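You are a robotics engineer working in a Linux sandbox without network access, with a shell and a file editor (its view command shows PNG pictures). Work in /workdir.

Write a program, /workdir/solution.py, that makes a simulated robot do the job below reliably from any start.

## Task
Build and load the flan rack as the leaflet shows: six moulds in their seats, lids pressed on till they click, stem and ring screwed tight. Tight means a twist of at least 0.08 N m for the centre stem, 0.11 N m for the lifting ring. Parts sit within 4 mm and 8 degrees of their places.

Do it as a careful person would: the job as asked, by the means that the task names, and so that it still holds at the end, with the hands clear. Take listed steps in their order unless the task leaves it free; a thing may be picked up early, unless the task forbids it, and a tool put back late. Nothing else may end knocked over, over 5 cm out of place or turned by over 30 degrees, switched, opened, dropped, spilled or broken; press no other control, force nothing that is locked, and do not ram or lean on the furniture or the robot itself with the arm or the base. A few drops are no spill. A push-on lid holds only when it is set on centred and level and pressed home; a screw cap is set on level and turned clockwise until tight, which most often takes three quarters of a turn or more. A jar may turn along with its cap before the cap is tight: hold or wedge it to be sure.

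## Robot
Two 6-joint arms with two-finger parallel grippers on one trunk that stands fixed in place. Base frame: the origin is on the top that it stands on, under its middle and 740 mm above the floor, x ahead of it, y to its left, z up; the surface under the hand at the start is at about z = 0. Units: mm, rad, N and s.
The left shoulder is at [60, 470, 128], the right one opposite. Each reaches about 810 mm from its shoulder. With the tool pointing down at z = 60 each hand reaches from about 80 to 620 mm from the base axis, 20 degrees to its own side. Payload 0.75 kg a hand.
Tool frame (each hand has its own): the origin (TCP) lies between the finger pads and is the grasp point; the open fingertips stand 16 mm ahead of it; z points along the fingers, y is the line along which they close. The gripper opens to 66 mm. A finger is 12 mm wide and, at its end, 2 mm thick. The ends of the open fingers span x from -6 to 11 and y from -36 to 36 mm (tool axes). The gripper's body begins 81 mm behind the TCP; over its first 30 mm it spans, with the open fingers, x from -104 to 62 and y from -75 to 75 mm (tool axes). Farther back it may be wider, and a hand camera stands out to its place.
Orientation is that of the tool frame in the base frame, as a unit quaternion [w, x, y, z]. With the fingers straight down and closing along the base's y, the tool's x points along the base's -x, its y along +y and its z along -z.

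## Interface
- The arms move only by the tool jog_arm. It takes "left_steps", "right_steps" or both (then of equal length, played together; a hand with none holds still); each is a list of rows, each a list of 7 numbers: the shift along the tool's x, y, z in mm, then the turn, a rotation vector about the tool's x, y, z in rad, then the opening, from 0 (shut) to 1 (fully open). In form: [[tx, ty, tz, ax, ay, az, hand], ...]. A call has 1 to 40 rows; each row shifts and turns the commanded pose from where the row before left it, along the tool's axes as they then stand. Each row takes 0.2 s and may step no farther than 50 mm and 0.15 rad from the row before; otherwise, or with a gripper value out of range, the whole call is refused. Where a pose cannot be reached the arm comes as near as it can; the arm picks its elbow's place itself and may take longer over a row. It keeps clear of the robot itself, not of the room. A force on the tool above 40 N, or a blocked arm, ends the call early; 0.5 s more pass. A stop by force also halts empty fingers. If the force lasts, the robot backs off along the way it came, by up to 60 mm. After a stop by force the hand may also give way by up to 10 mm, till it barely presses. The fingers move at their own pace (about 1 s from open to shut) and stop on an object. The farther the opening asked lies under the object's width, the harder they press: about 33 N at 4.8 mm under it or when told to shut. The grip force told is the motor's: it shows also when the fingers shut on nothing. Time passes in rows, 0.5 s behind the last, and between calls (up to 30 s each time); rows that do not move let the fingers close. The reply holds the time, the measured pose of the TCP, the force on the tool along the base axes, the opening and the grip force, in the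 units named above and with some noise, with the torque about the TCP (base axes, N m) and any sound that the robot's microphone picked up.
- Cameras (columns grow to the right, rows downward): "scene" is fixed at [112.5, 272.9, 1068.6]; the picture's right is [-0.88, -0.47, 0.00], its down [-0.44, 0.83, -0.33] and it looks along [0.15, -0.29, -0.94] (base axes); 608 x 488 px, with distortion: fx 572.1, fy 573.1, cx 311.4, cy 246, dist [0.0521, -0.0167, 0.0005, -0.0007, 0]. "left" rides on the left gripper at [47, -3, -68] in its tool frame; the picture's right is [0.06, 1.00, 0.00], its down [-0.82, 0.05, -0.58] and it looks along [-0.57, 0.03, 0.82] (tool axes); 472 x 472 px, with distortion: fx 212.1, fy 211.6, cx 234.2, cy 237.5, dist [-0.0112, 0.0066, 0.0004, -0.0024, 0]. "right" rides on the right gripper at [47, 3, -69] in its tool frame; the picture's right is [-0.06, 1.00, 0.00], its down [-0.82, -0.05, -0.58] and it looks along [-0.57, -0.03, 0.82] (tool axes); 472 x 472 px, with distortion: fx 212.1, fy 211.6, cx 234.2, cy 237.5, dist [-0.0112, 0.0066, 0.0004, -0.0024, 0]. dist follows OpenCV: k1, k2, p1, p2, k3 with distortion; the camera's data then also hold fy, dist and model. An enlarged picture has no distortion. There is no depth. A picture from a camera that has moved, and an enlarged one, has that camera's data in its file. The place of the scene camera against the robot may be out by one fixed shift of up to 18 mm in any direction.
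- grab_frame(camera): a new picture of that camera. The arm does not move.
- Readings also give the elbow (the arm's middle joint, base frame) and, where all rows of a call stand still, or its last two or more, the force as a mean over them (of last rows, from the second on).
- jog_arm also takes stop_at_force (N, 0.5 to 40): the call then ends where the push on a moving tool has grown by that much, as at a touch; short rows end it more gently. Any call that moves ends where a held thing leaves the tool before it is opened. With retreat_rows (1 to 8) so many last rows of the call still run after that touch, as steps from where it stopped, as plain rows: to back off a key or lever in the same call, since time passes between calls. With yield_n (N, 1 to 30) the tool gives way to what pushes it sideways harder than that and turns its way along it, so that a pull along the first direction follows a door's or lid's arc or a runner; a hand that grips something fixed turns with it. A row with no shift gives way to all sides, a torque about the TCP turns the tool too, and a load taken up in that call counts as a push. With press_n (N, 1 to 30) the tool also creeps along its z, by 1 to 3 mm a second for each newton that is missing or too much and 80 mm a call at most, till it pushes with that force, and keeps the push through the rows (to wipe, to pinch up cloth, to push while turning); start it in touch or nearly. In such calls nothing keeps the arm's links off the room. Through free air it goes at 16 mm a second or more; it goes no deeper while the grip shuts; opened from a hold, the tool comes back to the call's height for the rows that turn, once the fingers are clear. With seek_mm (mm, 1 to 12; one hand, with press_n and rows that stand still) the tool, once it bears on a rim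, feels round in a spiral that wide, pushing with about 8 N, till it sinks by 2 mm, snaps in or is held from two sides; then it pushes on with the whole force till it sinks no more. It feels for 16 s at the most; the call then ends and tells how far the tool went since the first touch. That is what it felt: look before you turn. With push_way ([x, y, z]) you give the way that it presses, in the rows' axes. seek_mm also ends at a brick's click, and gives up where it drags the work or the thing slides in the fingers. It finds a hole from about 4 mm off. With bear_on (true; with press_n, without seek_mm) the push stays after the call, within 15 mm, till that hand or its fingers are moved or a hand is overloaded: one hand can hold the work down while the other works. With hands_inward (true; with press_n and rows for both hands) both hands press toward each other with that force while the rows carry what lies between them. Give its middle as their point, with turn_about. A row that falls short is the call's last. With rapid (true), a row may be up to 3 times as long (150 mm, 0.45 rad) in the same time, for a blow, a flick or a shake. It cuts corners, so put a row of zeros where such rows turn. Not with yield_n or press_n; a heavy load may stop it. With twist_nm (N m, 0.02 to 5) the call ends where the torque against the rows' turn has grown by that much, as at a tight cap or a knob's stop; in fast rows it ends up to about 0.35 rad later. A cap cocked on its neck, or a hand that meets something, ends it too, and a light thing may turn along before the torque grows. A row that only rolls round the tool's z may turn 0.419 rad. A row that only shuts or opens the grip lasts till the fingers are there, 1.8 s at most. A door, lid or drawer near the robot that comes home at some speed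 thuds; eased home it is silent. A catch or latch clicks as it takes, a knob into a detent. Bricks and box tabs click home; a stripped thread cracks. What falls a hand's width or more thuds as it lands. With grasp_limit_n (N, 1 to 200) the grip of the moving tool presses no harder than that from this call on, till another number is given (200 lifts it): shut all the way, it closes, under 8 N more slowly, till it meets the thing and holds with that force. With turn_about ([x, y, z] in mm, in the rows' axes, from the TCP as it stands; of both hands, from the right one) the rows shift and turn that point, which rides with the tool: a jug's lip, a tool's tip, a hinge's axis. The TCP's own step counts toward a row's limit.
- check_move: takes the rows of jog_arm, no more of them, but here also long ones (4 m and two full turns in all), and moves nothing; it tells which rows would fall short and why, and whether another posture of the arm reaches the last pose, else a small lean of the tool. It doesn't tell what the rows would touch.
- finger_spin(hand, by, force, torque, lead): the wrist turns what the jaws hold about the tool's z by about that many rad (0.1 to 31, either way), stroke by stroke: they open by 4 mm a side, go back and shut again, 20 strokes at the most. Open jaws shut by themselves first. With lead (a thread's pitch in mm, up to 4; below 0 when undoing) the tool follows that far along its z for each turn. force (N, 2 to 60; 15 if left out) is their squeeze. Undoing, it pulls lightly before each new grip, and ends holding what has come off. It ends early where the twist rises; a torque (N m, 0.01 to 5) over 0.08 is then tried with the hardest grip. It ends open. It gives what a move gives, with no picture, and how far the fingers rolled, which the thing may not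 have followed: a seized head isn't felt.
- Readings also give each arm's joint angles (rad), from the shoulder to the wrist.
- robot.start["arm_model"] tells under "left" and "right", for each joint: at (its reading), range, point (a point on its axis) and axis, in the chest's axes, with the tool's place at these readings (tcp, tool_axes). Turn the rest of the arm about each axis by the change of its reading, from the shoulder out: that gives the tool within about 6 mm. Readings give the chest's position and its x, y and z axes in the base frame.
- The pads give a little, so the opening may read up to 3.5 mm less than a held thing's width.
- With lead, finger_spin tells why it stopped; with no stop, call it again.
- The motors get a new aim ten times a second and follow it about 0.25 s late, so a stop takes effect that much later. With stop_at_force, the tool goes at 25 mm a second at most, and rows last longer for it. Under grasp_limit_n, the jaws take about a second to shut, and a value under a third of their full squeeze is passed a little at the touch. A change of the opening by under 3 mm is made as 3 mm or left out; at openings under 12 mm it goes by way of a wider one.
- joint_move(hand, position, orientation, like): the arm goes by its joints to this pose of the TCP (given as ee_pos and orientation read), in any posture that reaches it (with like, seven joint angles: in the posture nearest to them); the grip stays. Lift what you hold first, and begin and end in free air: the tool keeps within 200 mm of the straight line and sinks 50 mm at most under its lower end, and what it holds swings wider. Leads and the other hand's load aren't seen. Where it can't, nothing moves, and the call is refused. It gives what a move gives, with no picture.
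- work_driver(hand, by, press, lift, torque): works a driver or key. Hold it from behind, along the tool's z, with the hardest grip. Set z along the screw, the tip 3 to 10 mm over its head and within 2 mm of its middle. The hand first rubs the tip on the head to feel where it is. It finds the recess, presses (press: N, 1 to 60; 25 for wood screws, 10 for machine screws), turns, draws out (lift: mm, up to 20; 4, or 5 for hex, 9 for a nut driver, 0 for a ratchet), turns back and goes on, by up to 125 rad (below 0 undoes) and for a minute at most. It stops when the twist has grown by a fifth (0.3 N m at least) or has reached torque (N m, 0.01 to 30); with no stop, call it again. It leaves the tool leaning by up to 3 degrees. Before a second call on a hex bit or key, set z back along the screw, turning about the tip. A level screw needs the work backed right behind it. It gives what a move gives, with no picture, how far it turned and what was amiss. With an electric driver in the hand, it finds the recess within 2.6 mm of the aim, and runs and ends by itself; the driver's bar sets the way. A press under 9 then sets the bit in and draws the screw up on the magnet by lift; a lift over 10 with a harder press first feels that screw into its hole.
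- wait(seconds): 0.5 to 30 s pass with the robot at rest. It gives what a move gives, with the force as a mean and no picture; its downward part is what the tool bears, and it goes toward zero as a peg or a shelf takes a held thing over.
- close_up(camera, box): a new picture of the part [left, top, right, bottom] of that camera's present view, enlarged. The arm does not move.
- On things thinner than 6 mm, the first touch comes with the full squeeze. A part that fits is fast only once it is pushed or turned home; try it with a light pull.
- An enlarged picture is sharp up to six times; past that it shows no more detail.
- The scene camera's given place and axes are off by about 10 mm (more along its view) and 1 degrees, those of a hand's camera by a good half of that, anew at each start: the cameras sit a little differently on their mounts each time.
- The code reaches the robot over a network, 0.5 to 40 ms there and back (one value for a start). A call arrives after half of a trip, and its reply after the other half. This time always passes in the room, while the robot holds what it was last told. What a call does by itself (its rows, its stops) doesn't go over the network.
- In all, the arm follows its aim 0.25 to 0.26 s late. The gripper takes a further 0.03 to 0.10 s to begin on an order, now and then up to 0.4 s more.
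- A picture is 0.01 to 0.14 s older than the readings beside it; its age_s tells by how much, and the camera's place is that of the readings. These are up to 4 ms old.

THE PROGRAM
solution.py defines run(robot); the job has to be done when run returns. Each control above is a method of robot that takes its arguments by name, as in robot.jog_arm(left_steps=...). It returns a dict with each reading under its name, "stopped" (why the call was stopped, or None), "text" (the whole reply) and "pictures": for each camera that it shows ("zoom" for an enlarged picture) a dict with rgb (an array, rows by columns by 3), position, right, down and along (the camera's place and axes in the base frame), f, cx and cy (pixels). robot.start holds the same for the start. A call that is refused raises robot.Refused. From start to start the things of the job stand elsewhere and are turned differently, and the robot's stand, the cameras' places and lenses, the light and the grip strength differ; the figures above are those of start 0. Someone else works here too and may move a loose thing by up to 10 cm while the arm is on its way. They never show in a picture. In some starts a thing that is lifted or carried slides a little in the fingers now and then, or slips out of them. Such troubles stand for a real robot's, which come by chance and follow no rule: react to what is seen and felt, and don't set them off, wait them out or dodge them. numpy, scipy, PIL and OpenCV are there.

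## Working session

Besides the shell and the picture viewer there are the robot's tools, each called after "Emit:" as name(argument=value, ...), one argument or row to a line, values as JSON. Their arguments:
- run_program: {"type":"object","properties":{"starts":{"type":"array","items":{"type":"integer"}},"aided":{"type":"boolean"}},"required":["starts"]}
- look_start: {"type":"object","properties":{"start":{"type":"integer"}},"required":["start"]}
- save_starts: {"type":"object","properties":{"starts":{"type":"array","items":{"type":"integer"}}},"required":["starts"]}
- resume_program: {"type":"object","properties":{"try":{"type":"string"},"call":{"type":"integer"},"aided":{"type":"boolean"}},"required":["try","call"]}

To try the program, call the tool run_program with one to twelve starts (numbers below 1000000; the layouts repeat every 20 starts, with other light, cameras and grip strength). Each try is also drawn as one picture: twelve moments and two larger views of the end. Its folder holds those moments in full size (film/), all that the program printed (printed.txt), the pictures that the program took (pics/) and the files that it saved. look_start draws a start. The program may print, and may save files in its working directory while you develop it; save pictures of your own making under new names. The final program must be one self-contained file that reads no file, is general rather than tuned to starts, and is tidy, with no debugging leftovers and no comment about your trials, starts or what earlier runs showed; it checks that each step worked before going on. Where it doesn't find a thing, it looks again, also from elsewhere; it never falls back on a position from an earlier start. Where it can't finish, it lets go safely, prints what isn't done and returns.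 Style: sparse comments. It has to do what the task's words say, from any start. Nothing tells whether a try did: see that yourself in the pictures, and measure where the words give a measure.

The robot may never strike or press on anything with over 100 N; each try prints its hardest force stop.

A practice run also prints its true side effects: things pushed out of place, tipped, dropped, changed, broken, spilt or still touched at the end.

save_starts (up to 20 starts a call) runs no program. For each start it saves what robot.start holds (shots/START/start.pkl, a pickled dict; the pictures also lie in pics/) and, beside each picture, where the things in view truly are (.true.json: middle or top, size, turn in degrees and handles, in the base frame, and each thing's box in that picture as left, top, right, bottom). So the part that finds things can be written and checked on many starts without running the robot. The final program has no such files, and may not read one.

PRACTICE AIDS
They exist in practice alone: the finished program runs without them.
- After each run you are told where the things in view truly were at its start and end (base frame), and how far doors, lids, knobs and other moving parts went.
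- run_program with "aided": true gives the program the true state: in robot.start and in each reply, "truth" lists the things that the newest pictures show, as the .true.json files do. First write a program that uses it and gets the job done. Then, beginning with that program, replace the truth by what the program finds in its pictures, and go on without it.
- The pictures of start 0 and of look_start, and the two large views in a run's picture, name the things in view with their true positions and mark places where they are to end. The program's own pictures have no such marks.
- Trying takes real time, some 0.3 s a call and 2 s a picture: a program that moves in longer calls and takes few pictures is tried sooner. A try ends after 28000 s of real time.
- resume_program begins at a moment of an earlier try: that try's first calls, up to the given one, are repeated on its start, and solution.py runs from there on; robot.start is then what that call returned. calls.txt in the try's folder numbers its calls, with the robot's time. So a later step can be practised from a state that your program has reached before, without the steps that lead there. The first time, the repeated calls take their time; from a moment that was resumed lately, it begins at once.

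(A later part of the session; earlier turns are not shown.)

```bash
cd /workdir; cat src/a_base.py src/b_shape.py src/c_parts.py
```

```text
"""Builds and loads the flan rack, guided by the two hand cameras."""
import copy
import functools
import itertools

import cv2
import numpy as np
from scipy.optimize import least_squares
from scipy.spatial import ConvexHull
from scipy.spatial.transform import Rotation

cv2.setNumThreads(1)
UP = np.array([0.0, 0.0, 1.0])
DEG = np.pi / 180
TURN = 2 * np.pi
norm = np.linalg.norm


class Trouble(Exception):
    """A step did not work."""


# ---------------------------------------------------------------- geometry

def unit(v):
    return v / (norm(v, axis=-1, keepdims=True) + 1e-12)


def skew(v):
    return np.array([[0, -v[2], v[1]], [v[2], 0, -v[0]], [-v[1], v[0], 0]])


def rot(v):
    return cv2.Rodrigues(np.array(v, float))[0]


def rotvec(R):
    return Rotation.from_matrix(R).as_rotvec()


def swing(a, b):
    """The shortest rotation that takes direction a to direction b."""
    axis = np.cross(a, b)
    return rot(unit(axis) * np.arctan2(norm(axis), np.dot(a, b)))


def wrap(angle, period=TURN):
    return (angle + period / 2) % period - period / 2


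def heading(angle):
    return np.array([np.cos(angle), np.sin(angle), 0.0])


def bearing(v):
    return np.arctan2(v[1], v[0])


def apart(a, b):
    return np.hypot(a[0] - b[0], a[1] - b[1])


class Pose:
    def __init__(self, p=(0, 0, 0), R=None):
        self.p = np.array(p, float)
        self.R = np.eye(3) if R is None else R

    def __matmul__(self, other):
        return Pose(self.p + self.R @ other.p, self.R @ other.R)

    def __call__(self, points):
        return np.asarray(points, float) @ self.R.T + self.p

    def __add__(self, shift):
        return Pose(self.p + shift, self.R)

    @property
    def inv(self):
        return Pose(-self.R.T @ self.p, self.R.T)

    @property
    def axis(self):
        return self.R[:, 2]

    @property
    def tilt(self):
        return np.arccos(np.clip(self.R[2, 2], -1, 1))

    @property
    def yaw(self):
        return np.arctan2(self.R[1, 0] - self.R[0, 1], self.R[0, 0] + self.R[1, 1])

    def moved(self, x):
        return Pose(self.p + x[:3], rot(x[3:]) @ self.R)

    def minus(self, other):
        return np.r_[self.p - other.p, rotvec(self.R @ other.R.T)]


def level(p, yaw=0.0):
    return Pose(p, rot(UP * yaw))


# ---------------------------------------------------------------- shapes

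class Shape:
    """Turned bodies (centre, profile of radius and height) and perhaps a wire loop."""

    def __init__(self, name, bodies, loop=None, colour=None):
        self.name, self.loop, self.colour = name, loop, colour
        rings, walls = [], []
        for centre, profile in bodies:
            corners = np.array(profile, float)
            normals = unit(np.diff(corners, axis=0)[:, ::-1] * [1, -1])
            for i, (a, b) in enumerate(zip(corners, corners[1:])):
                walls.append([*centre, *a, *b, *normals[i]])
            for i, corner in enumerate(corners):
                before, after = normals[max(i - 1, 0)], normals[min(i, len(normals) - 1)]
                if corner[0] > 0 and (before @ after < 0.995 or i in (0, len(normals))):
                    rings.append([*centre, *corner, *unit(before + after)])
        self.rings, self.walls = np.array(rings), np.array(walls)
        self.radius = (np.hypot(self.rings[:, 0], self.rings[:, 1]) + self.rings[:, 2]).max()
        self.height = self.rings[:, 3].max()
        cloud = [r * heading(a) + [cx, cy, z]
                 for cx, cy, r0, z0, r1, z1, _, _ in walls
                 for r, z in np.linspace((r0, z0), (r1, z1), 2 + int(np.hypot(r1 - r0, z1 - z0) / 9))[1:]
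                 for a in np.linspace(0, TURN, 6 + int(r * 0.7), endpoint=False)]
        if loop:
            self.radius, self.height = loop[1] + loop[2], sum(loop)
            cloud += [self.radius * heading(a)[[0, 2, 1]] + loop[0] * UP for a in np.linspace(0, TURN, 16)]
        self.cloud = np.unique(np.round(cloud, 1), axis=0)

    def middle(self, pose):
        return pose(UP * self.height / 2)

    def hides(self, points, eye):
        """Which points this shape hides from the eye, all in the shape's own frame."""
        cx, cy, r0, z0, r1, z1 = self.walls[:, :6].T
        d = eye - points
        x, y, z = points[:, :1] - cx, points[:, 1:2] - cy, points[:, 2:]
        dx, dy, dz = d[:, :1], d[:, 1:2], d[:, 2:] + 1e-9
        flat = z0 == z1
        t = (z0 - z) / dz
        r = np.hypot(x + t * dx, y + t * dy)
        hit = flat & (t > 0) & (t < 1) & ((r - r0) * (r - r1) < 0)
        k = (r1 - r0) / np.where(flat, 1, z1 - z0)
        r = r0 + k * (z - z0)
        a = dx * dx + dy * dy - (k * dz) ** 2 + 1e-9
        b = x * dx + y * dy - r * k * dz
        square = b * b - a * (x * x + y * y - r * r)
        for sign in (-1, 1):
            t = (sign * np.sqrt(np.abs(square)) - b) / a
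            at = z + t * dz
            hit |= ~flat & (square > 0) & (t > 0) & (t < 1) & ((at - z0) * (at - z1) < 0)
        hit = hit.any(1)
        if self.loop:
            height, big, small = self.loop
            t = ((height * UP - points) * unit(d)).sum(1)[:, None] + np.arange(-21, 22, 1.5)
            ray = points[:, None] + t[..., None] * unit(d)[:, None]
            off = np.hypot(np.hypot(ray[..., 0], ray[..., 2] - height) - big, ray[..., 1])
            hit |= ((t > 1) & (off < np.where(t > 20, small + 1.5, small - 0.4))).any(1)
        return hit

    def edges(self, eye, pitch):
        """Points and tangents of the creases and outlines that the eye can see."""
        found = []
        for cx, cy, r, z, nr, nz in self.rings:
            count = int(np.clip(TURN * r / pitch, 10, 110))
            a = (np.arange(count) + 0.37) * TURN / count
            out = np.c_[np.cos(a), np.sin(a), 0 * a]
            if abs(eye[2] - z) < 0.04 * norm(eye):
                # Seen edge-on, the circles of one face would all count the same line.
                out = out[(out @ (eye - [cx, cy, z]) > 0) & (nr > 0)]
            found.append((r * out + [cx, cy, z], np.cross(UP, out), nr * out + nz * UP))
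        for cx, cy, r0, z0, r1, z1, nr, nz in self.walls:
            if abs(z1 - z0) < 3 or nr < 0.5:
                continue
            to = eye - [cx, cy, z0]
            cosine = (r0 - nz / nr * to[2]) / (np.hypot(to[0], to[1]) + 1e-9)
            if abs(cosine) > 0.98:
                continue
            count = max(2, int(abs(z1 - z0) / pitch))
            s = (np.arange(count)[:, None] + 0.5) / count
            for sign in (-1, 1):
                out = heading(bearing(to) + sign * np.arccos(cosine))
                along = (r1 - r0) * out + (z1 - z0) * UP
                found.append((r0 * out + [cx, cy, z0] + s * along, unit(along) + 0 * s, nr * out + nz * UP + 0 * s))
        if self.loop:
            height, big, small = self.loop
            a = np.linspace(-2.3, 2.3, max(12, int(4.6 * big / pitch)))
            facet = a - wrap(a - np.pi / 14, np.pi / 7)
            radius = big * np.cos(np.pi / 14) / np.cos(a - facet)
            middle = np.c_[radius * np.sin(a), 0 * a, height + radius * np.cos(a)]
            along = np.c_[np.cos(facet), 0 * a, -np.sin(facet)]
            out = unit(np.cross(along, eye - middle))
            found += [(middle + small * out, along, out), (middle - small * out, along, -out)]
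        points, tangents, normals = (np.vstack(part) for part in zip(*found))
        seen = ~self.hides(points + 0.15 * normals, eye)
        return points[seen], tangents[seen]


class Fingers:
    """The two fingers at a given opening, in the tool's frame."""
    radius, height = 30, 0
    corners = np.array([(-1.4, -0.2, 14.9), (8.4, -0.2, 14.9), (8.4, 2, 14.9), (-1.4, 2, 14.9), (-24.7, 6.4, -52),
                        (19.3, 24.2, -37), (-25, 25, -52), (27, 6.4, -50), (27, 25, -50), (-18, 24, -35)])

    def __init__(self, opening):
        self.sides = [(self.corners + [0, opening / 2, 0]) * [1, sign, 1] for sign in (-1, 1)]
        self.faces = [ConvexHull(side).equations for side in self.sides]

    @staticmethod
    def colour(c):
        return c.max(-1) < 110

    def hides(self, points, eye):
        hit = np.zeros(len(points), bool)
        for faces in self.faces:
            outside = points @ faces[:, :3].T + faces[:, 3] - 0.7
            rate = (eye - points) @ faces[:, :3].T + 1e-9
            t = -outside / rate
            hit |= np.where(rate < 0, t, 0).max(1).clip(0) < np.where(rate > 0, t, 1).min(1)
        return hit

    def edges(self, eye, pitch):
        found = []
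        for side in self.sides:
            for a, b, end, count in ((0, 1, 1, 12), (0, 4, 0.35, 24), (2, 5, 0.4, 24)):
                s = np.linspace(0.1, 0.9, count)[:, None] * end
                found.append((side[a] + s * (side[b] - side[a]), unit(side[b] - side[a]) + 0 * s))
        return tuple(np.vstack(part) for part in zip(*found))


def thirds(radius, phase=0.0):
    return [radius * heading(phase + k * TURN / 3) for k in range(3)]


def is_blue(c):
    return c[..., 2] - 0.6 * c[..., 0] - 0.4 * c[..., 1] > 0.06 * (c.sum(-1) + 30)


def is_red(c):
    return c[..., 0] - c[..., 1] > np.maximum(35, 3 * (c[..., 1] - c[..., 2]))


def is_metal(c):
    return (np.ptp(c, axis=-1) < 0.33 * c.max(-1)) & (c.max(-1) > 65)


def is_black(c):
    return (c.max(-1) < 85) & (np.ptp(c, axis=-1) < 22)


def is_brass(c):
    return (c[..., 2] < 0.5 * c[..., 1]) & (c[..., 1] > 0.62 * c[..., 0])


def seat_bodies(z):
    return [(c[:2], [(25.5, z), (25.5, z + 5), (23.3, z + 5), (22.1, z + 3.8), (22.1, z)]) for c in SEATS]


PEGS, SEATS = thirds(69.0), thirds(47.0, np.pi / 3)
AXIS = (0, 0)
TRAY_TOP = 8.0
BASE = Shape("footed rack",
             [(AXIS, [(0, 9.8), (80.9, 9.8), (80.9, 16), (0, 16)]),
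              (AXIS, [(2.8, 16), (2.8, 27), (1.8, 28), (0, 28)])]
             + [(c[:2], [(3.5, 16), (3.5, 28.9), (2.4, 30), (0, 30)]) for c in PEGS] + seat_bodies(16),
             colour=is_blue)
UPPER = Shape("upper rack",
              [(AXIS, [(5.9, 0), (80.9, 0), (80.9, 4), (11, 4), (11, 24), (5.9, 24), (5.9, 0)])]
              + [(c[:2], [(4.5, 4), (4.5, 0)]) for c in PEGS] + seat_bodies(4),
              colour=is_blue)
MOULD = Shape("mould", [(AXIS, [(0, 0), (19.8, 0), (20.8, 1), (20.8, 6), (26, 32), (26, 40), (23, 40), (23, 32),
                                (18, 5.8), (0, 5.8)])], colour=is_metal)
LID = Shape("lid", [(AXIS, [(0, 0), (28.7, 0), (28.7, 8), (6.9, 8), (6.9, 20), (5.5, 21.4), (0, 21.4)])],
            colour=is_red)
PILLAR = Shape("pillar", [(AXIS, [(0, 0), (7, 0), (7, 68), (3.5, 68), (3.5, 75.9), (2.4, 77), (0, 77)])],
               colour=is_metal)
SLEEVE = Shape("sleeve", [(AXIS, [(0, 0), (9.5, 0), (9.5, 34), (6, 34), (6, 0)])], colour=is_black)
STEM = Shape("stem", [(AXIS, [(0, 0), (7, 0), (7, 66.8), (5, 68), (5, 126.4), (3, 127.6), (3, 137), (2, 138), (0, 138)])],
             colour=is_metal)
RING = Shape("ring", [(AXIS, [(4.2, 0), (11, 0), (11, 15), (9.2, 16.2), (0, 16.2)])], loop=(31.3, 17.1, 2.8),
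             colour=is_brass)
DECK = {BASE: 16, UPPER: 4}  # the height of each rack's top face
MOULD_FOOT, LID_FOOT = 1.0, 35.2  # how high a mould stands over its deck, and a lid over its mould's foot
```

```bash
cd /workdir; cat src/d_see.py src/e_find.py src/f_chain.py
```

```text
# ---------------------------------------------------------------- pictures

class View:
    """A picture, with the camera's pose in the frame in which things are sought."""

    def __init__(self, picture, pose=None):
        self.rgb = np.ascontiguousarray(picture["rgb"], np.uint8)
        self.size = np.array(self.rgb.shape[1::-1])
        self.f = np.array([picture["f"], picture.get("fy", picture["f"])], float)
        self.c = np.array([picture["cx"], picture["cy"]], float)
        self.dist = np.array(picture.get("dist", np.zeros(5)), float)
        axes = np.array([picture[k] for k in ("right", "down", "along")], float).T
        self.told = Pose(picture["position"], Rotation.from_matrix(axes).as_matrix())
        self.pose = pose or self.told
        self.blockers, self.field = [], None

    def warp(self, u):
        x, y = u[..., 0], u[..., 1]
        k1, k2, p1, p2, k3 = self.dist
        r = np.minimum(x * x + y * y, 4)
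        return np.stack([x * k + 2 * p1 * x * y + p2 * (r + 2 * x * x),
                         y * k + p1 * (r + 2 * y * y) + 2 * p2 * x * y], -1)

    def project(self, points):
        q = (points - self.pose.p) @ self.pose.R
        u = np.clip(q[..., :2] / np.maximum(q[..., 2:], 1e-3), -3, 3)
        return self.warp(u) * self.f + self.c

    def ray(self, pixels):
        warped = (np.asarray(pixels, float) - self.c) / self.f
        u = warped.copy()
        for _ in range(5):
            u += warped - self.warp(u)
        return unit(np.concatenate([u, np.ones_like(u[..., :1])], -1) @ self.pose.R.T)

    def at_height(self, pixels, z):
        ray = self.ray(pixels)
        return self.pose.p + ray * (z - self.pose.p[2]) / np.minimum(ray[..., 2:], -1e-3)

    def colours(self, points):
        return sample(self.rgb, self.project(points)[None])[0]

    def inside(self, pixels, margin=3):
        return ((pixels > margin) & (pixels < self.size - 1 - margin)).all(-1)

    def shows(self, points):
        seen = self.inside(self.project(points))
        for shape, pose in self.blockers:
            if seen.any():
                back = pose.inv
                seen[seen] = ~shape.hides(back(points[seen]), back(self.pose.p))
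        return seen


def sample(image, pixels):
    x, y = (pixels[..., k].astype(np.float32) for k in range(2))
    return cv2.remap(image, x, y, cv2.INTER_LINEAR, borderMode=cv2.BORDER_REPLICATE).astype(np.float32)


def outline(shape, pose, view, spacing):
    """The shape's visible edge points with their pixels, normals and pixel motion per pose change."""
    eye = pose.inv(view.pose.p)
    scale = view.f[0] / norm(eye - UP * shape.height / 2)
    pitch = max(spacing / scale, (shape.radius + shape.height / 2) / 30)
    points, tangents = shape.edges(eye, pitch)
    points, tangents = pose(points), tangents @ pose.R.T
    seen = view.shows(points)
    points, tangents = points[seen], tangents[seen]
    pixels = view.project(points)
    shift = np.stack([view.project(points + 0.01 * e) - pixels for e in np.eye(3)], -1) / 0.01
    along = unit(np.einsum("nij,nj->ni", shift, tangents))
    motion = np.concatenate([shift, np.cross((points - pose.p)[:, None], shift)], -1)
    return points, pixels, along[:, ::-1] * [1, -1], motion


def steps_across(view, pixels, normals, reach, colour=None, count=5):
    """The strongest colour steps across each edge point: their offsets and weights."""
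    s = np.arange(-np.ceil(reach) - 3, np.ceil(reach) + 3.01, 0.5)
    line = pixels[:, None] + s[:, None] * normals[:, None]
    along = normals[:, None, ::-1] * [1, -1]
    values = sum(sample(view.rgb, line + k * along) for k in (-2, -1, 0, 1, 2)) / 5
    values = cv2.GaussianBlur(values, (5, 1), 1.0)
    slope = norm(values[:, 3:] - values[:, :-3], axis=2)
    a, b, c = slope[:, 1:-3], slope[:, 2:-2], slope[:, 3:-1]
    offset = s[2:-5] + 0.75 + 0.25 * np.clip((a - c) / (a - 2 * b + c - 1e-6), -1, 1)
    weight = np.where((b > a) & (b >= c), b ** 2 / (b ** 2 + 10 ** 2) * (0.7 + 0.3 * b / (b + 40)), 0)
    if colour:
        tinted = colour(values)
        weight *= np.where(tinted[:, :-7] | tinted[:, 7:], 1, 0.2)
    best = np.argsort(-weight, axis=1)[:, :count]
    return np.take_along_axis(offset, best, 1), np.take_along_axis(weight, best, 1)


def match(shifts, offsets, weights, width):
    fit = weights / (1 + ((offsets - shifts[:, None]) / width) ** 2) ** 2
    rows, best = np.arange(len(fit)), fit.argmax(1)
    return offsets[rows, best], fit[rows, best]


def settle(x, slopes, offsets, weights, widths, stiffness, pull):
    for width in widths:
        goal, fit = match(slopes @ x, offsets, weights, width)
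        gain = slopes.T * fit / (width ** 2 * 2)
        x = np.linalg.solve(gain @ slopes + stiffness, gain @ goal + pull)
    return x


class Fit:
    def __init__(self, pose, score=0.0, count=0):
        self.pose, self.score, self.count = pose, score, count
        self.merit = score * count / (count + 30)


def doubt(pose, frame, spread):
    """The covariance of a pose that may slide along and turn about the axes of a frame."""
    lever = np.block([[frame.R, -skew(pose.p - frame.p) @ frame.R], [np.zeros((3, 3)), frame.R]])
    return lever * np.square(spread) @ lever.T


def fit_shape(shape, guess, views, spread, reaches, start=None):
    """Fits a shape's edges to pictures; spread is how far off the guess may be, in mm and rad."""
    spread = np.asarray(spread, float)
    stiffness = np.diag(spread ** -2.0) if spread.ndim == 1 else np.linalg.inv(spread)
    pose = start or guess
    for reach in reaches:
        rows = []
        for view in views:
            _, pixels, normals, motion = outline(shape, pose, view, 5)
            if len(pixels):
                offsets, weights = steps_across(view, pixels, normals, reach, shape.colour)
                rows.append((np.einsum("ni,nij->nj", normals, motion), offsets, weights))
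        if sum(len(row[0]) for row in rows) < 12:
            return Fit(pose)
        slopes, offsets, weights = (np.vstack(part) for part in zip(*rows))
        pull = stiffness @ guess.minus(pose)
        widths = [reach / 2, reach / 3, reach / 4, 0.8, 0.7, 0.7]
        starts = [np.zeros(6)]
        if reach > 2:
            blur = np.linalg.inv(slopes.T @ slopes / len(slopes) / (reach / 4) ** 2 + stiffness)
            trials = np.random.default_rng(0).standard_normal((200, 6)) @ np.linalg.cholesky(blur).T
            few = slice(None, None, 1 + len(slopes) // 150)
            miss = offsets[few] - (trials @ slopes[few].T)[..., None]
            merit = (weights[few] / (1 + (miss / (reach / 5)) ** 2)).max(2).sum(1)
            starts += list(trials[np.argsort(-merit)[:5]])
        ends = [settle(x, slopes, offsets, weights, widths[k > 0:], stiffness, pull) for k, x in enumerate(starts)]
        merits = [match(slopes @ x, offsets, weights, 1.2)[1].sum() - 0.5 * x @ stiffness @ x + pull @ x for x in ends]
        x = ends[int(np.argmax(merits))]
        pose = pose.moved(x)
    fit = match(slopes @ x, offsets, weights, 1.5)[1]
    return Fit(pose, fit.mean(), len(fit))


# ---------------------------------------------------------------- finding things

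def quick_score(shape, pose, view):
    _, pixels, normals, _ = outline(shape, pose, view, 7)
    if len(pixels) < 12:
        return 0.0
    return match(np.zeros(len(pixels)), *steps_across(view, pixels, normals, 3, shape.colour), 2.5)[1].mean()


def find_plates(view, height):
    """Poses of round blue plates at about that height, from their rims; the camera's pose may be rough."""
    blue = is_blue(cv2.GaussianBlur(np.float32(view.rgb), (0, 0), 1.0)).astype(np.uint8)
    for contour in cv2.findContours(blue, cv2.RETR_EXTERNAL, cv2.CHAIN_APPROX_NONE)[0]:
        if cv2.contourArea(contour) < 2500:
            continue
        pixels = contour[::2, 0].astype(float)
        rim = view.at_height(pixels, height)
        inward = unit(np.cross(UP, np.roll(rim, -4, 0) - np.roll(rim, 4, 0)))
        votes = rim + BASE.radius * inward
        free = view.inside(pixels) & (norm(rim - view.pose.p, axis=1) < 600)
        for _ in range(2):
            close = (norm(votes[:, None] - votes, axis=2) < 20) & free & free[:, None]
            chosen = close[close.sum(1).argmax()]
            if chosen.sum() < 30:
                break
            free &= ~chosen
            yield fit_rim(view, pixels[chosen], votes[chosen].mean(0))


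def find_racks(view, wanted):
    """Fits of the empty footed or upper rack, the best first."""
    found = []
    for plate in find_plates(view, 14):
        fits = {}
        for shape, top in DECK.items():
            guesses = [plate @ level(-top * UP, yaw) for yaw in np.arange(0, 120, 8) * DEG]
            guess = max(guesses, key=lambda pose: quick_score(shape, pose, view))
            fits[shape] = fit_shape(shape, guess, [view], [5, 5, 8, 0.06, 0.06, 0.08], (8, 5, 3, 2))
        pins = fits[BASE].pose(np.array([0 * UP, *PEGS]) + 26 * UP)
        bright = (view.colours(pins).min(1) > 100) & view.shows(pins)
        shape = BASE if fits[BASE].score + 0.03 * (bright.sum() - 1.5) > fits[UPPER].score else UPPER
        if shape is wanted and fits[shape].score > 0.33 and fits[shape].count > 150:
            found.append(fits[shape])
    return sorted(found, key=lambda fit: -fit.merit)


def fit_rim(view, pixels, centre):
    rays = view.ray(pixels)

    def misses(x):
        plate = Pose(centre).moved(np.r_[x, 0])
        eye, d = plate.inv(view.pose.p), rays @ plate.R
        return np.r_[norm(eye[:2] - d[:, :2] * eye[2] / d[:, 2:], axis=1) - BASE.radius, x[2] / 8, x[3:] / 0.05]

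    x = least_squares(misses, np.zeros(5), loss="cauchy", f_scale=2, x_scale=[1, 1, 1, 0.01, 0.01], max_nfev=20).x
    return Pose(centre).moved(np.r_[x, 0])


def edge_field(view):
    """Each pixel's edge direction as a double-angle vector, about as long for faint edges as for strong ones."""
    if view.field is None:
        smooth = cv2.GaussianBlur(np.float32(view.rgb), (0, 0), 0.9)
        gx, gy = (cv2.Sobel(smooth, -1, k, 1 - k, scale=1 / 8) for k in (1, 0))
        xx, xy, yy = (gx * gx).sum(2), (gx * gy).sum(2), (gy * gy).sum(2)
        view.field = cv2.GaussianBlur(np.dstack([xx - yy, 2 * xy]) / (xx + yy + 9)[..., None], (0, 0), 1.0)
        view.field[[0, -1]] = view.field[:, [0, -1]] = 0
    return view.field


def hunt(shape, views, centre, reach, rests, count=1):
    """The likeliest places within reach of centre for a shape that lies in one of the rests (poses at the origin)."""
    tile = np.stack([*np.meshgrid(np.arange(-19.0, 20, 2), np.arange(-19.0, 20, 2)), np.zeros((20, 20))], -1).reshape(-1, 3)
    spans = [40 * (np.arange(n) - (n - 1) / 2) for n in np.ceil(np.broadcast_to(reach, 2) / 20)]
    found = []
    for x, y, rest in itertools.product(*spans, rests):
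        pose = rest + centre + [x, y, 0]
        total, weight = 0, 0
        for view in views:
            if not view.inside(view.project(shape.middle(pose)), -20):
                continue
            points, _, normals, _ = outline(shape, pose, view, 6)
            if len(points) < 8:
                continue
            few = slice(None, None, 1 + len(points) // 50)
            nx, ny = normals[few].T
            field = sample(edge_field(view), view.project(points[few] + tile[:, None]))
            rare = ((normals[few] @ normals[few].T) ** 8).sum(1) ** -0.6
            share = np.sqrt(len(points))
            total = total + share * (field[..., 0] * (nx * nx - ny * ny) + field[..., 1] * 2 * nx * ny) @ rare / rare.sum()
            weight += share
        if weight:
            found.append((total.max() / (weight + 8), pose + tile[total.argmax()]))
    return distinct([pose for _, pose in sorted(found, key=lambda item: -item[0])], shape)[:count]


def distinct(poses, shape):
    kept = []
    for pose in poses:
        if all(apart(pose.p, other.p) > shape.radius or pose.axis @ other.axis < 0.9 for other in kept):
            kept.append(pose)
    return kept


def colour_spots(shape, views, centre, reach, count):
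    """Places on the table where a small patch of the shape's colour stands alone."""
    xs, ys = (np.arange(c - r, c + r, 3.0) for c, r in zip(centre, np.broadcast_to(reach, 2)))
    grid = np.stack([*np.meshgrid(xs, ys), np.full((len(ys), len(xs)), centre[2] + 14.0)], -1)
    hits, looks = 0.0, 0.5
    for view in views:
        seen = view.shows(grid.reshape(-1, 3)).reshape(grid.shape[:2])
        hits = hits + seen * shape.colour(sample(view.rgb, view.project(grid)))
        looks = looks + seen
    share = (hits / looks).astype(np.float32)
    merit = cv2.GaussianBlur(share, (0, 0), 3) - 1.5 * cv2.GaussianBlur(share, (0, 0), 12)
    peaks = (merit == cv2.dilate(merit, np.ones((15, 15)))) & (merit > 0.02)
    return list(grid[peaks][np.argsort(-merit[peaks])[:count]] - 14 * UP)


def lying(shape, count):
    """The shape on its side, turned all round, with its middle over the origin."""
    girth = shape.rings[:, 2].max()
    turns = [rot(UP * yaw) @ rot([np.pi / 2, 0, 0]) for yaw in np.arange(count) * TURN / count]
    return [Pose((girth + 5) * UP - R[:, 2] * shape.height / 2, R) for R in turns]


def fallen_rests(shape):
    if shape is LID:
        return [Pose(21 * UP, rot(UP * yaw) @ rot([148 * DEG, 0, 0])) for yaw in np.arange(12) * TURN / 12]
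    return lying(shape, 24) + [Pose((shape.height + 4) * UP, rot([np.pi, 0, 0]))] * (shape is MOULD)


def overlap(shape, pose, other_shape, other_pose):
    """Whether two parts would stand in each other, seen from above."""
    def spine(shape, pose):
        girth = shape.rings[:, 2].max()
        return pose(np.linspace(0.1, 0.9, 9)[:, None] * shape.height * UP)[:, :2], girth

    (a, ra), (b, rb) = spine(shape, pose), spine(other_shape, other_pose)
    return norm(a[:, None] - b, axis=2).min() < 0.75 * (ra + rb)


def detect(shape, views, centre, reach, count, taken=(), fallen=False):
    """Fits of the shape in a region, clear of the (shape, pose) pairs that are taken, the best first."""
    standing = [Pose(), Pose(TRAY_TOP * UP)]
    if shape in (BASE, UPPER):
        guesses = [fit.pose for view in views for fit in find_racks(view, shape)]
    elif shape in (RING, SLEEVE):
        guesses = [pose for spot in colour_spots(shape, views, centre, reach, 4)
                   for pose in hunt(shape, views, spot, 20, lying(shape, 24) + standing, 3)]
    else:
        guesses = hunt(shape, views, centre, reach, fallen_rests(shape) if fallen else standing, count + 12)
    fits = []
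    for guess in guesses:
        if not any(overlap(shape, guess, *other) for other in taken):
            tip = 0.03 if guess.tilt < 0.01 and shape in (PILLAR, STEM, SLEEVE) else 0.15
            spread = doubt(guess, Pose(shape.middle(guess)), [3, 3, 3, tip, tip, 0.15])
            fits.append(fit_shape(shape, guess, views, spread, (7, 4, 2)))
    kept = []
    for fit in sorted(fits, key=lambda fit: -fit.merit):
        if not any(overlap(shape, fit.pose, shape, other.pose) for other in kept):
            kept.append(fit)
    return kept[:count]


# ---------------------------------------------------------------- kinematics

JOINTS = [0, 1, 3, 4, 5, 6]
# How far off the readings may be: joint zeros, sag, foot, camera place and camera axes.
ERROR_SPREAD = np.r_[1.0 * DEG, 0.5 * DEG, 0.5 * DEG, [2.5 * DEG] * 3, [0.4 * DEG] * 3, 8, 8, 4, [4] * 3, [0.5 * DEG] * 3]
SIGHTING_SPREAD = np.array([0.25, 0.25, 0.3, 0.003, 0.003, 0.002])


def reported_pose(reading, side):
    w, x, y, z = reading[side + "_orientation"]
    return Pose(reading[side + "_ee_pos"], Rotation.from_quat([x, y, z, w]).as_matrix())


class Chain:
    """One arm's geometry, as the readings have it and with the errors that calibration finds."""

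    def __init__(self, start, side):
        model = start["arm_model"][side]
        chest = np.array(start["chest position"], float)
        self.home = np.array(model["at"])[JOINTS]
        self.limits = np.array(model["range"])[JOINTS]
        self.points = np.array(model["point"])[JOINTS] + chest
        self.axes = unit(np.array(model["axis"])[JOINTS])
        self.tool = Pose(model["tcp"] + chest, Rotation.from_matrix(np.array(model["tool_axes"]).T).as_matrix())
        self.shoulder = self.points[1]
        self.lens = View(start["pictures"][side])
        self.told_mount = self.tool.inv @ self.lens.told
        self.errors = np.zeros(len(ERROR_SPREAD))

    def told(self, q):
        """The tool's pose as the readings would give it, and its motion per joint."""
        R, p = np.eye(3), np.zeros(3)
        axes, points = np.zeros((6, 3)), np.zeros((6, 3))
        for i in range(6):
            axes[i], points[i] = R @ self.axes[i], R @ self.points[i] + p
            turn = rot(axes[i] * (q[i] - self.home[i]))
            R, p = turn @ R, turn @ (p - points[i]) + points[i]
        tool = Pose(p, R) @ self.tool
        return tool, np.vstack([np.cross(axes, tool.p - points).T, axes.T])

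    def true(self, q, errors=None):
        errors = self.errors if errors is None else errors
        bent = q + errors[:6]
        bent[[1, 2, 4]] -= errors[6:9] * self.told(q)[1][2, [1, 2, 4]] / 500
        tool, motion = self.told(bent)
        return tool + errors[9:12], motion

    def mount(self, errors=None):
        return self.told_mount.moved((self.errors if errors is None else errors)[12:])

    def refine(self, pose, q):
        """Sharpens the coarse joint readings with the finer reading of the pose."""
        told, motion = self.told(q)
        weighted = motion.T * ([1 / 0.05 ** 2] * 3 + [1 / 0.0005 ** 2] * 3)
        return q + np.linalg.solve(weighted @ motion + np.eye(6) / 0.003 ** 2, weighted @ pose.minus(told))

    def solve(self, goal, q):
        for _ in range(16):
            pose, motion = self.true(q)
            miss = goal.minus(pose)
            if norm(miss[:3]) < 0.01 and norm(miss[3:]) < 5e-5:
                return q
            step = np.linalg.solve(motion + 1e-9 * np.eye(6), miss)
            q = q + step * min(1, 0.4 / np.abs(step).max())
        return None

    def reach(self, goal, margin=1):
        """Joint angles for a true pose, with the elbow up and room to spare, or None."""
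        if norm(goal.p - 200 * goal.axis - self.shoulder) > 630:
            return None
        turn = wrap(bearing(goal.p - 200 * goal.axis - self.shoulder) - bearing(self.tool.p - self.shoulder))
        q = np.array([self.home[0] + turn * self.axes[0][2], 0.3, 1.2, 0, 1.4, 0])
        seed = self.true(q)[0]
        q[5] = rotvec(goal.R.T @ (swing(seed.axis, goal.axis) @ seed.R))[2] * -1
        q = self.solve(goal, q)
        if q is None:
            return None
        q[5] = wrap(q[5])
        return q if self.spare(q) > 0.02 + 0.1 * margin else None

    def spare(self, q):
        return np.r_[q - self.limits[:, 0], self.limits[:, 1] - q, q[2] - 0.3, 1.9 - abs(q[3]), q[4] - 0.15].min()

    def calibrate(self, sightings, fingers, known=None):
        """Finds the errors from the footed rack's and the fingers' poses in the camera; gives the rack's pose."""
        first = known or self.true(sightings[0][0])[0] @ self.mount() @ sightings[0][1]
        turns = [(self.true(q)[0] @ self.mount() @ seen).yaw - first.yaw for q, seen in sightings]
        turns = [turn - wrap(turn, TURN / 3) for turn in turns]

        def rack(x, turn=0.0):
            return level([*(first.p[:2] + x[:2]), 0], first.yaw + x[2] / 100 + turn)

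        def misses(x):
            errors = x[3:] * ERROR_SPREAD
            mount = self.mount(errors)
            views = [(self.true(q, errors)[0] @ mount @ seen).minus(rack(x, turn)) / SIGHTING_SPREAD
                     for (q, seen), turn in zip(sightings, turns)]
            grip = (mount @ fingers).minus(Pose()) / [0.25, 0.2, 0.3, 0.02, 0.02, 0.004]
            return np.r_[np.ravel(views), grip, x[3:], x[:3] / (0.5 if known else 100)]

        x = least_squares(misses, np.r_[np.zeros(3), self.errors / ERROR_SPREAD], max_nfev=4).x
        best = least_squares(misses, x, loss="cauchy", f_scale=3, max_nfev=12)
        self.errors = best.x[3:] * ERROR_SPREAD
        fitting = np.abs(best.fun[:6 * len(sightings)]).reshape(-1, 6).max(1) < 6
        return rack(best.x), fitting
```

```bash
cd /workdir; cat src/g_arm.py src/h_cell.py
```

```text
# ---------------------------------------------------------------- one arm

FULL_OPENING = 66.0
PAD = np.array([2.5, 0, 10])  # where the fingers bear on a part
PLAY = np.array([12, 16, 22, 10, 8, 12]) / 1000  # how far a joint's aim goes back before the joint follows
STIFFNESS = np.array([230, 230, 210, 55, 80, 15]) * 1000  # N mm per rad
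MOST_TRAIL = np.array([25, 65, 50, 25, 30, 30]) / 1000


def pointing(yaw, lean=0.0):
    """Fingers down, the camera facing along yaw, and the fingertips swung that way by lean."""
    return rot(UP * yaw) @ rot([0, np.pi - lean, 0])


class Arm:
    def __init__(self, robot, side):
        self.robot, self.side = robot, side
        self.chain = Chain(robot.start, side)
        self.read(robot.start)
        self.aim = self.q.copy()
        self.trail = np.zeros(6)
        self.grip = FULL_OPENING
        self.held = None
        self.clicks = 0

    def read(self, reading):
        side = self.side
        self.q = self.chain.refine(reported_pose(reading, side), np.array(reading[side + "_joint angles"])[JOINTS])
        self.opening = reading[side + "_opening"]

    @property
    def pose(self):
        return self.chain.true(self.q)[0]

    def eye(self, pose):
        """The view, without a new picture, that the camera would have from a pose of the tool."""
        view = copy.copy(self.chain.lens)
        view.pose, view.blockers = pose @ self.chain.mount(), [(Fingers(self.opening), pose)]
        return view

    def look(self, points=None):
        """A picture; if points are given, an enlarged one that holds them."""
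        if points is None:
            return self.take(self.robot.grab_frame(camera=self.side)["pictures"][self.side])
        view = self.eye(self.pose)
        pixels = view.project(points).clip(0, view.size - 1)
        least = max(45, 12000 / norm(points.mean(0) - view.pose.p))
        half = min(max(np.ptp(pixels, axis=0).max() / 2 + 14, least), view.size.min() / 2 - 1)
        middle = np.clip((pixels.min(0) + pixels.max(0)) / 2, half, view.size - 1 - half)
        return self.zoom([*(middle - half), *(middle + half)])

    def zoom(self, box):
        return self.take(self.robot.close_up(camera=self.side, box=[int(v) for v in box])["pictures"]["zoom"])

    def take(self, picture):
        view = View(picture)
        self.q = self.chain.refine(view.told @ self.chain.told_mount.inv, self.q)
        view.pose, view.blockers = self.pose @ self.chain.mount(), [(Fingers(self.opening), self.pose)]
        return view

    def viewpoint(self, target, yaw, lean, distance, off=12 * DEG):
        """The tool pose from which the target shows that far off the fingers' direction."""
        R = pointing(yaw, lean)
        return Pose(target - R @ (self.chain.mount().p + distance * np.array([-np.sin(off), 0, np.cos(off)])), R)

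    def jog(self, steps, **options):
        grip = float(np.clip(self.grip / FULL_OPENING, 0, 1))
        reply = self.robot.jog_arm(**{self.side + "_steps": [[*map(float, step), grip] for step in steps]}, **options)
        self.read(reply)
        self.clicks += any(word in reply["text"] for word in ("snap", "click"))
        if reply["stopped"]:
            self.aim = self.q.copy()
        return reply

    def follow(self, aims, **options):
        """Plays joint aims as rows, none of them longer than a row may be."""
        steps, last = [], self.aim
        for aim in aims:
            step = self.chain.told(aim)[0].minus(self.chain.told(last)[0])
            count = int(max(norm(step[:3]) / 46, norm(step[3:]) / 0.135, np.abs(aim - last).max() / 0.25)) + 1
            poses = [self.chain.told(q)[0] for q in np.linspace(last, aim, count + 1)]
            steps += [(a.inv @ b).minus(Pose()) for a, b in zip(poses, poses[1:])]
            last = aim
        self.aim = last
        for first in range(0, len(steps), 40):
            reply = self.jog(steps[first:first + 40], **options)
            if reply["stopped"]:
                break
        return reply

    def line(self, a, b, speed):
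        """Joint angles along a straight way of the tool from a to b, eased at both ends, or None."""
        start, end = self.chain.true(a)[0], self.chain.true(b)[0]
        bend = rotvec(swing(start.axis, end.axis))
        roll = abs(b[5] - a[5] - (b[0] - a[0]))
        count = int(max(norm(end.p - start.p) / speed, np.hypot(norm(bend), roll) / 0.125)) + 2
        ease = np.minimum(np.minimum(np.arange(count), np.arange(count)[::-1]) + 1, 2)
        q, way = a, []
        for s in np.cumsum(ease)[:-1] / ease.sum():
            now = self.chain.true(q)[0]
            goal = Pose(start.p + s * (end.p - start.p), swing(now.axis, rot(s * bend) @ start.axis) @ now.R)
            q = self.chain.solve(goal, q)
            if q is None:
                return None
            q = np.r_[q[:5], a[5] + s * (b[5] - a[5])]
            way.append(q)
        return way + [b]

    def plan(self, goals, speed=35):
        way = [self.q]
        for goal in goals:
            q = self.chain.reach(goal)
            line = None if q is None else self.line(way[-1], q, speed)
            if line is None:
                return None
            way += line
        return way[1:]

    def move(self, way):
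        if way is None:
            raise Trouble(f"the {self.side} arm can't get there")
        reply = self.follow(way + way[-1:])
        if reply["stopped"]:
            raise Trouble(f"the {self.side} arm was stopped: {reply['stopped']}")
        self.aim = self.q + np.clip(self.aim - self.q, -MOST_TRAIL, MOST_TRAIL)

    def go(self, *goals, speed=35):
        self.move(self.plan(goals, speed))

    def lower(self, goal, learn=0.7, free=UP):
        """Comes down onto a pose in the same manner each time, so that friction leaves the same trail to allow for."""
        side = np.cross(UP, heading(bearing(goal.p - self.chain.shoulder)))
        if side @ free < 0:
            side = -side
        q, aims = self.chain.reach(goal, margin=0), []
        for height, swerve in ((22, 5), (22, 5), (18, 2.5), (14, 0), (10, 0), (6, 0), (3, 0), (1.5, 0), (0, 0), (0, 0)):
            q = None if q is None else self.chain.solve(goal + height * UP + swerve * side, q)
            if q is None:
                raise Trouble(f"the {self.side} arm can't get there")
            aims.append(q + self.trail)
        self.follow(aims)
        self.trail += learn * (np.clip(self.aim - self.q, -MOST_TRAIL, MOST_TRAIL) - self.trail)

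    def bear_down(self, start, depth, force=0.0, turn=0.0):
        """Aims that far below an earlier aim, turned about the upright through the pads, and adds a downward force."""
        pose = self.chain.true(start)[0]
        pivot = Pose(pose(PAD))
        aim = self.chain.solve(pivot @ level(-depth * UP, turn) @ pivot.inv @ pose, start)
        if aim is None:
            raise Trouble(f"the {self.side} arm can't get there")
        aim = aim - force * self.chain.true(self.q)[1][2] / STIFFNESS
        change = self.chain.true(aim)[0].minus(self.chain.true(self.aim)[0])
        return self.follow(np.linspace(self.aim, aim, int(max(norm(change[:3]) / 2.5, norm(change[3:]) / 0.025)) + 2)[1:])

    def lift(self, move, speed=8):
        """Leaves a contact in a straight line, each joint leading by what its friction will hold back."""
        start, q, aims = self.pose, self.q, []
        for s in np.linspace(0, 1, int(norm(move) / speed) + 2)[1:]:
            q = self.chain.solve(start + s * move, q)
            if q is None or q[2] < 0.25:
                break
            aims.append(q + self.trail + PLAY * np.clip((q - self.q) / 0.006, -1, 1))
        self.move(aims or [self.q])

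    def roll(self, angle, step, **options):
        """Turns the last joint alone."""
        count = int(abs(angle) / step) + 1
        self.aim = self.aim + [0, 0, 0, 0, 0, angle]
        return self.jog([[0, 0, 0, 0, 0, angle / count]] * count, **options)

    def relax(self):
        """Takes the push off what the hand bears on."""
        self.follow([self.q + self.trail])

    def set_grip(self, width):
        self.grip = width
        self.jog([np.zeros(6)])


# ---------------------------------------------------------------- the table

class Thing:
    """A part, placed relative to what carries it: the table (None), another thing or an arm."""

    def __init__(self, shape, pose):
        self.shape, self.carrier, self.local, self.home = shape, None, pose, pose

    @property
    def pose(self):
        return self.carrier.pose @ self.local if self.carrier else self.local

    @pose.setter
    def pose(self, pose):
        local = self.carrier.pose.inv @ pose if self.carrier else pose
        self.local = Pose(local.p, rot(rotvec(local.R)))

    @property
    def cloud(self):
        return self.pose(self.shape.cloud)

    def hand_to(self, carrier):
        pose = self.pose
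        self.carrier = carrier
        self.pose = pose


def block(xs, ys, zs):
    return np.array(list(itertools.product(xs, ys, zs)), float)


def solid(points):
    hull = ConvexHull(points)
    return points[hull.vertices], np.unique(hull.equations.round(2), axis=0)


def post(x, y, radius, height):
    return [radius * heading(a) + [x, y, z] for a in np.linspace(0, TURN, 16) for z in np.arange(height, 0, -15)]


HAND = [solid(block((-24, 32), (-75, 75), (-110, -76))), solid(block((-40, 32), (-30, 30), (-240, -87))),
        solid(block((20, 63), (-12, 12), (-96, -70))),
        solid(np.array([(x, y, z) for x, z in ((-113, -99), (-98, -96), (-38, -116), (-38, -137), (-85, -142),
                                                 (-117, -120)) for y in (-25, 25)], float))]
FIXTURES = np.array(post(0, 0, 25, 400) + post(0, 0, 55, 40) + post(60, 470, 115, 25) + post(60, -470, 115, 25)
                    + post(60, 470, 75, 150) + post(60, -470, 75, 150))


class Table:
    """What stands where, and how a hand gets about without touching it."""

    def __init__(self):
        self.things = []
        self.fixtures = FIXTURES

    def fence(self):
        """Keeps the hands off the leaflet and the bin, which stand just behind the parts."""
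        back = max(thing.cloud[:, 0].max() for thing in self.things if thing.pose.p[1] > -230) + 14
        leaflet = [(back + 0.33 * z, y, z) for z in range(0, 300, 15) for y in range(-235, 236, 15)]
        bin_wall = [(back + x, y, z) for x, z in ((0, 35), (0, 65), (30, 75)) for y in range(250, 600, 15)]
        self.fixtures = np.vstack([FIXTURES, leaflet, bin_wall])

    def loose(self, shape):
        return [thing for thing in self.things if thing.shape is shape and not thing.carrier]

    def carried(self, support):
        return [thing for thing in self.things if thing.carrier is support]

    def gauge(self, arm, opening=None, ignore=(), floor=TRAY_TOP, load=True):
        """A function that tells how much room the hand and its load would have at a pose."""
        cloud = np.vstack([self.fixtures] + [thing.cloud for thing in self.things
                                             if thing is not arm.held and thing not in ignore])
        solids = HAND + [solid(side) for side in Fingers(arm.opening if opening is None else opening).sides]
        if arm.held and load:
            solids = solids + [solid(arm.held.local(arm.held.shape.cloud))]
        corners = np.vstack([points for points, _ in solids])
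        boxes = [(points.min(0) - 30, points.max(0) + 30, faces) for points, faces in solids]

        def room(pose):
            local = pose.inv(cloud[np.abs(cloud - pose.p).max(1) < 260])
            gap = min(30, pose(corners)[:, 2].min() - floor)
            for low, high, faces in boxes:
                near = local[((local > low) & (local < high)).all(1)]
                if len(near):
                    gap = min(gap, (near @ faces[:, :3].T + faces[:, 3]).max(1).min())
            return gap

        return room

    def travel(self, arm, goal):
        """Goes to a pose by the lowest and straightest way that has room."""
        room, start = self.gauge(arm), arm.pose
        ends = [(start.p, room(start)), (goal.p, room(goal))]
        aside = np.cross(UP, heading(bearing(goal.p - start.p)))
        low = max(start.p[2], goal.p[2])
        routes = [[goal]]
        for height, detour in sorted(itertools.product((0, 25, 50, 80, 110, 150), (0, -70, 70, -140, 140)),
                                     key=lambda option: option[0] + abs(option[1])):
            route = [pose + (low + height - pose.p[2]) * UP for pose in (start, goal)]
            if detour:
                half = rot(rotvec(goal.R @ start.R.T) / 2) @ start.R
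                route.insert(1, Pose((route[0].p + route[1].p) / 2 + detour * aside, half))
            route = [pose for pose in route if min(norm(pose.p - start.p), norm(pose.p - goal.p)) > 1]
            routes.append([within_reach(arm, pose) for pose in route] + [goal])
        best, spare = None, -12 if ends[0][1] > 0 else -np.inf
        for route in routes:
            way = arm.plan(route)
            if way is None:
                continue
            least = 0
            for a, b in zip([arm.q] + way, way):
                for pose in (arm.chain.true(q)[0] for q in np.linspace(a, b, 4)[1:]):
                    need = min(18, *(gap - 1.5 + 0.25 * norm(pose.p - p) for p, gap in ends))
                    least = min(least, room(pose) - need)
                if least <= spare:
                    break
            if least > spare:
                best, spare = way, least
            if spare == 0:
                break
        arm.move(best)

    def shade(self, view, *but):
        """The same view, knowing what the other things hide."""
        view = copy.copy(view)
        view.blockers = view.blockers + [(thing.shape, thing.pose) for thing in self.things if thing not in but and any(
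            thing.cloud[:, 2].max() > other.pose.p[2] + 6 and apart(thing.pose.p, other.pose.p) < 150 for other in but)]
        return view


def within_reach(arm, pose):
    """The pose, leaned away from the shoulder as far as it takes to reach it."""
    axis = np.cross(heading(bearing(pose.p - arm.chain.shoulder)), UP)
    for lean in np.arange(0, 45, 4) * DEG:
        leaned = Pose(pose.p, rot(axis * lean) @ pose.R)
        if arm.chain.reach(leaned) is not None:
            return leaned
    return pose


def effort(arm, *poses):
    """A cost for working at these poses: turning the wrist far, or a stretched or twisted arm."""
    angles = [arm.chain.reach(pose) for pose in poses]
    if any(q is None for q in angles):
        return np.inf
    q, spare = angles[0], min(map(arm.chain.spare, angles))
    return 1.2 * abs(q[5] - arm.q[5]) + 300 * max(0.4 - spare, 0) ** 2 + 2 * abs(q[3])
```

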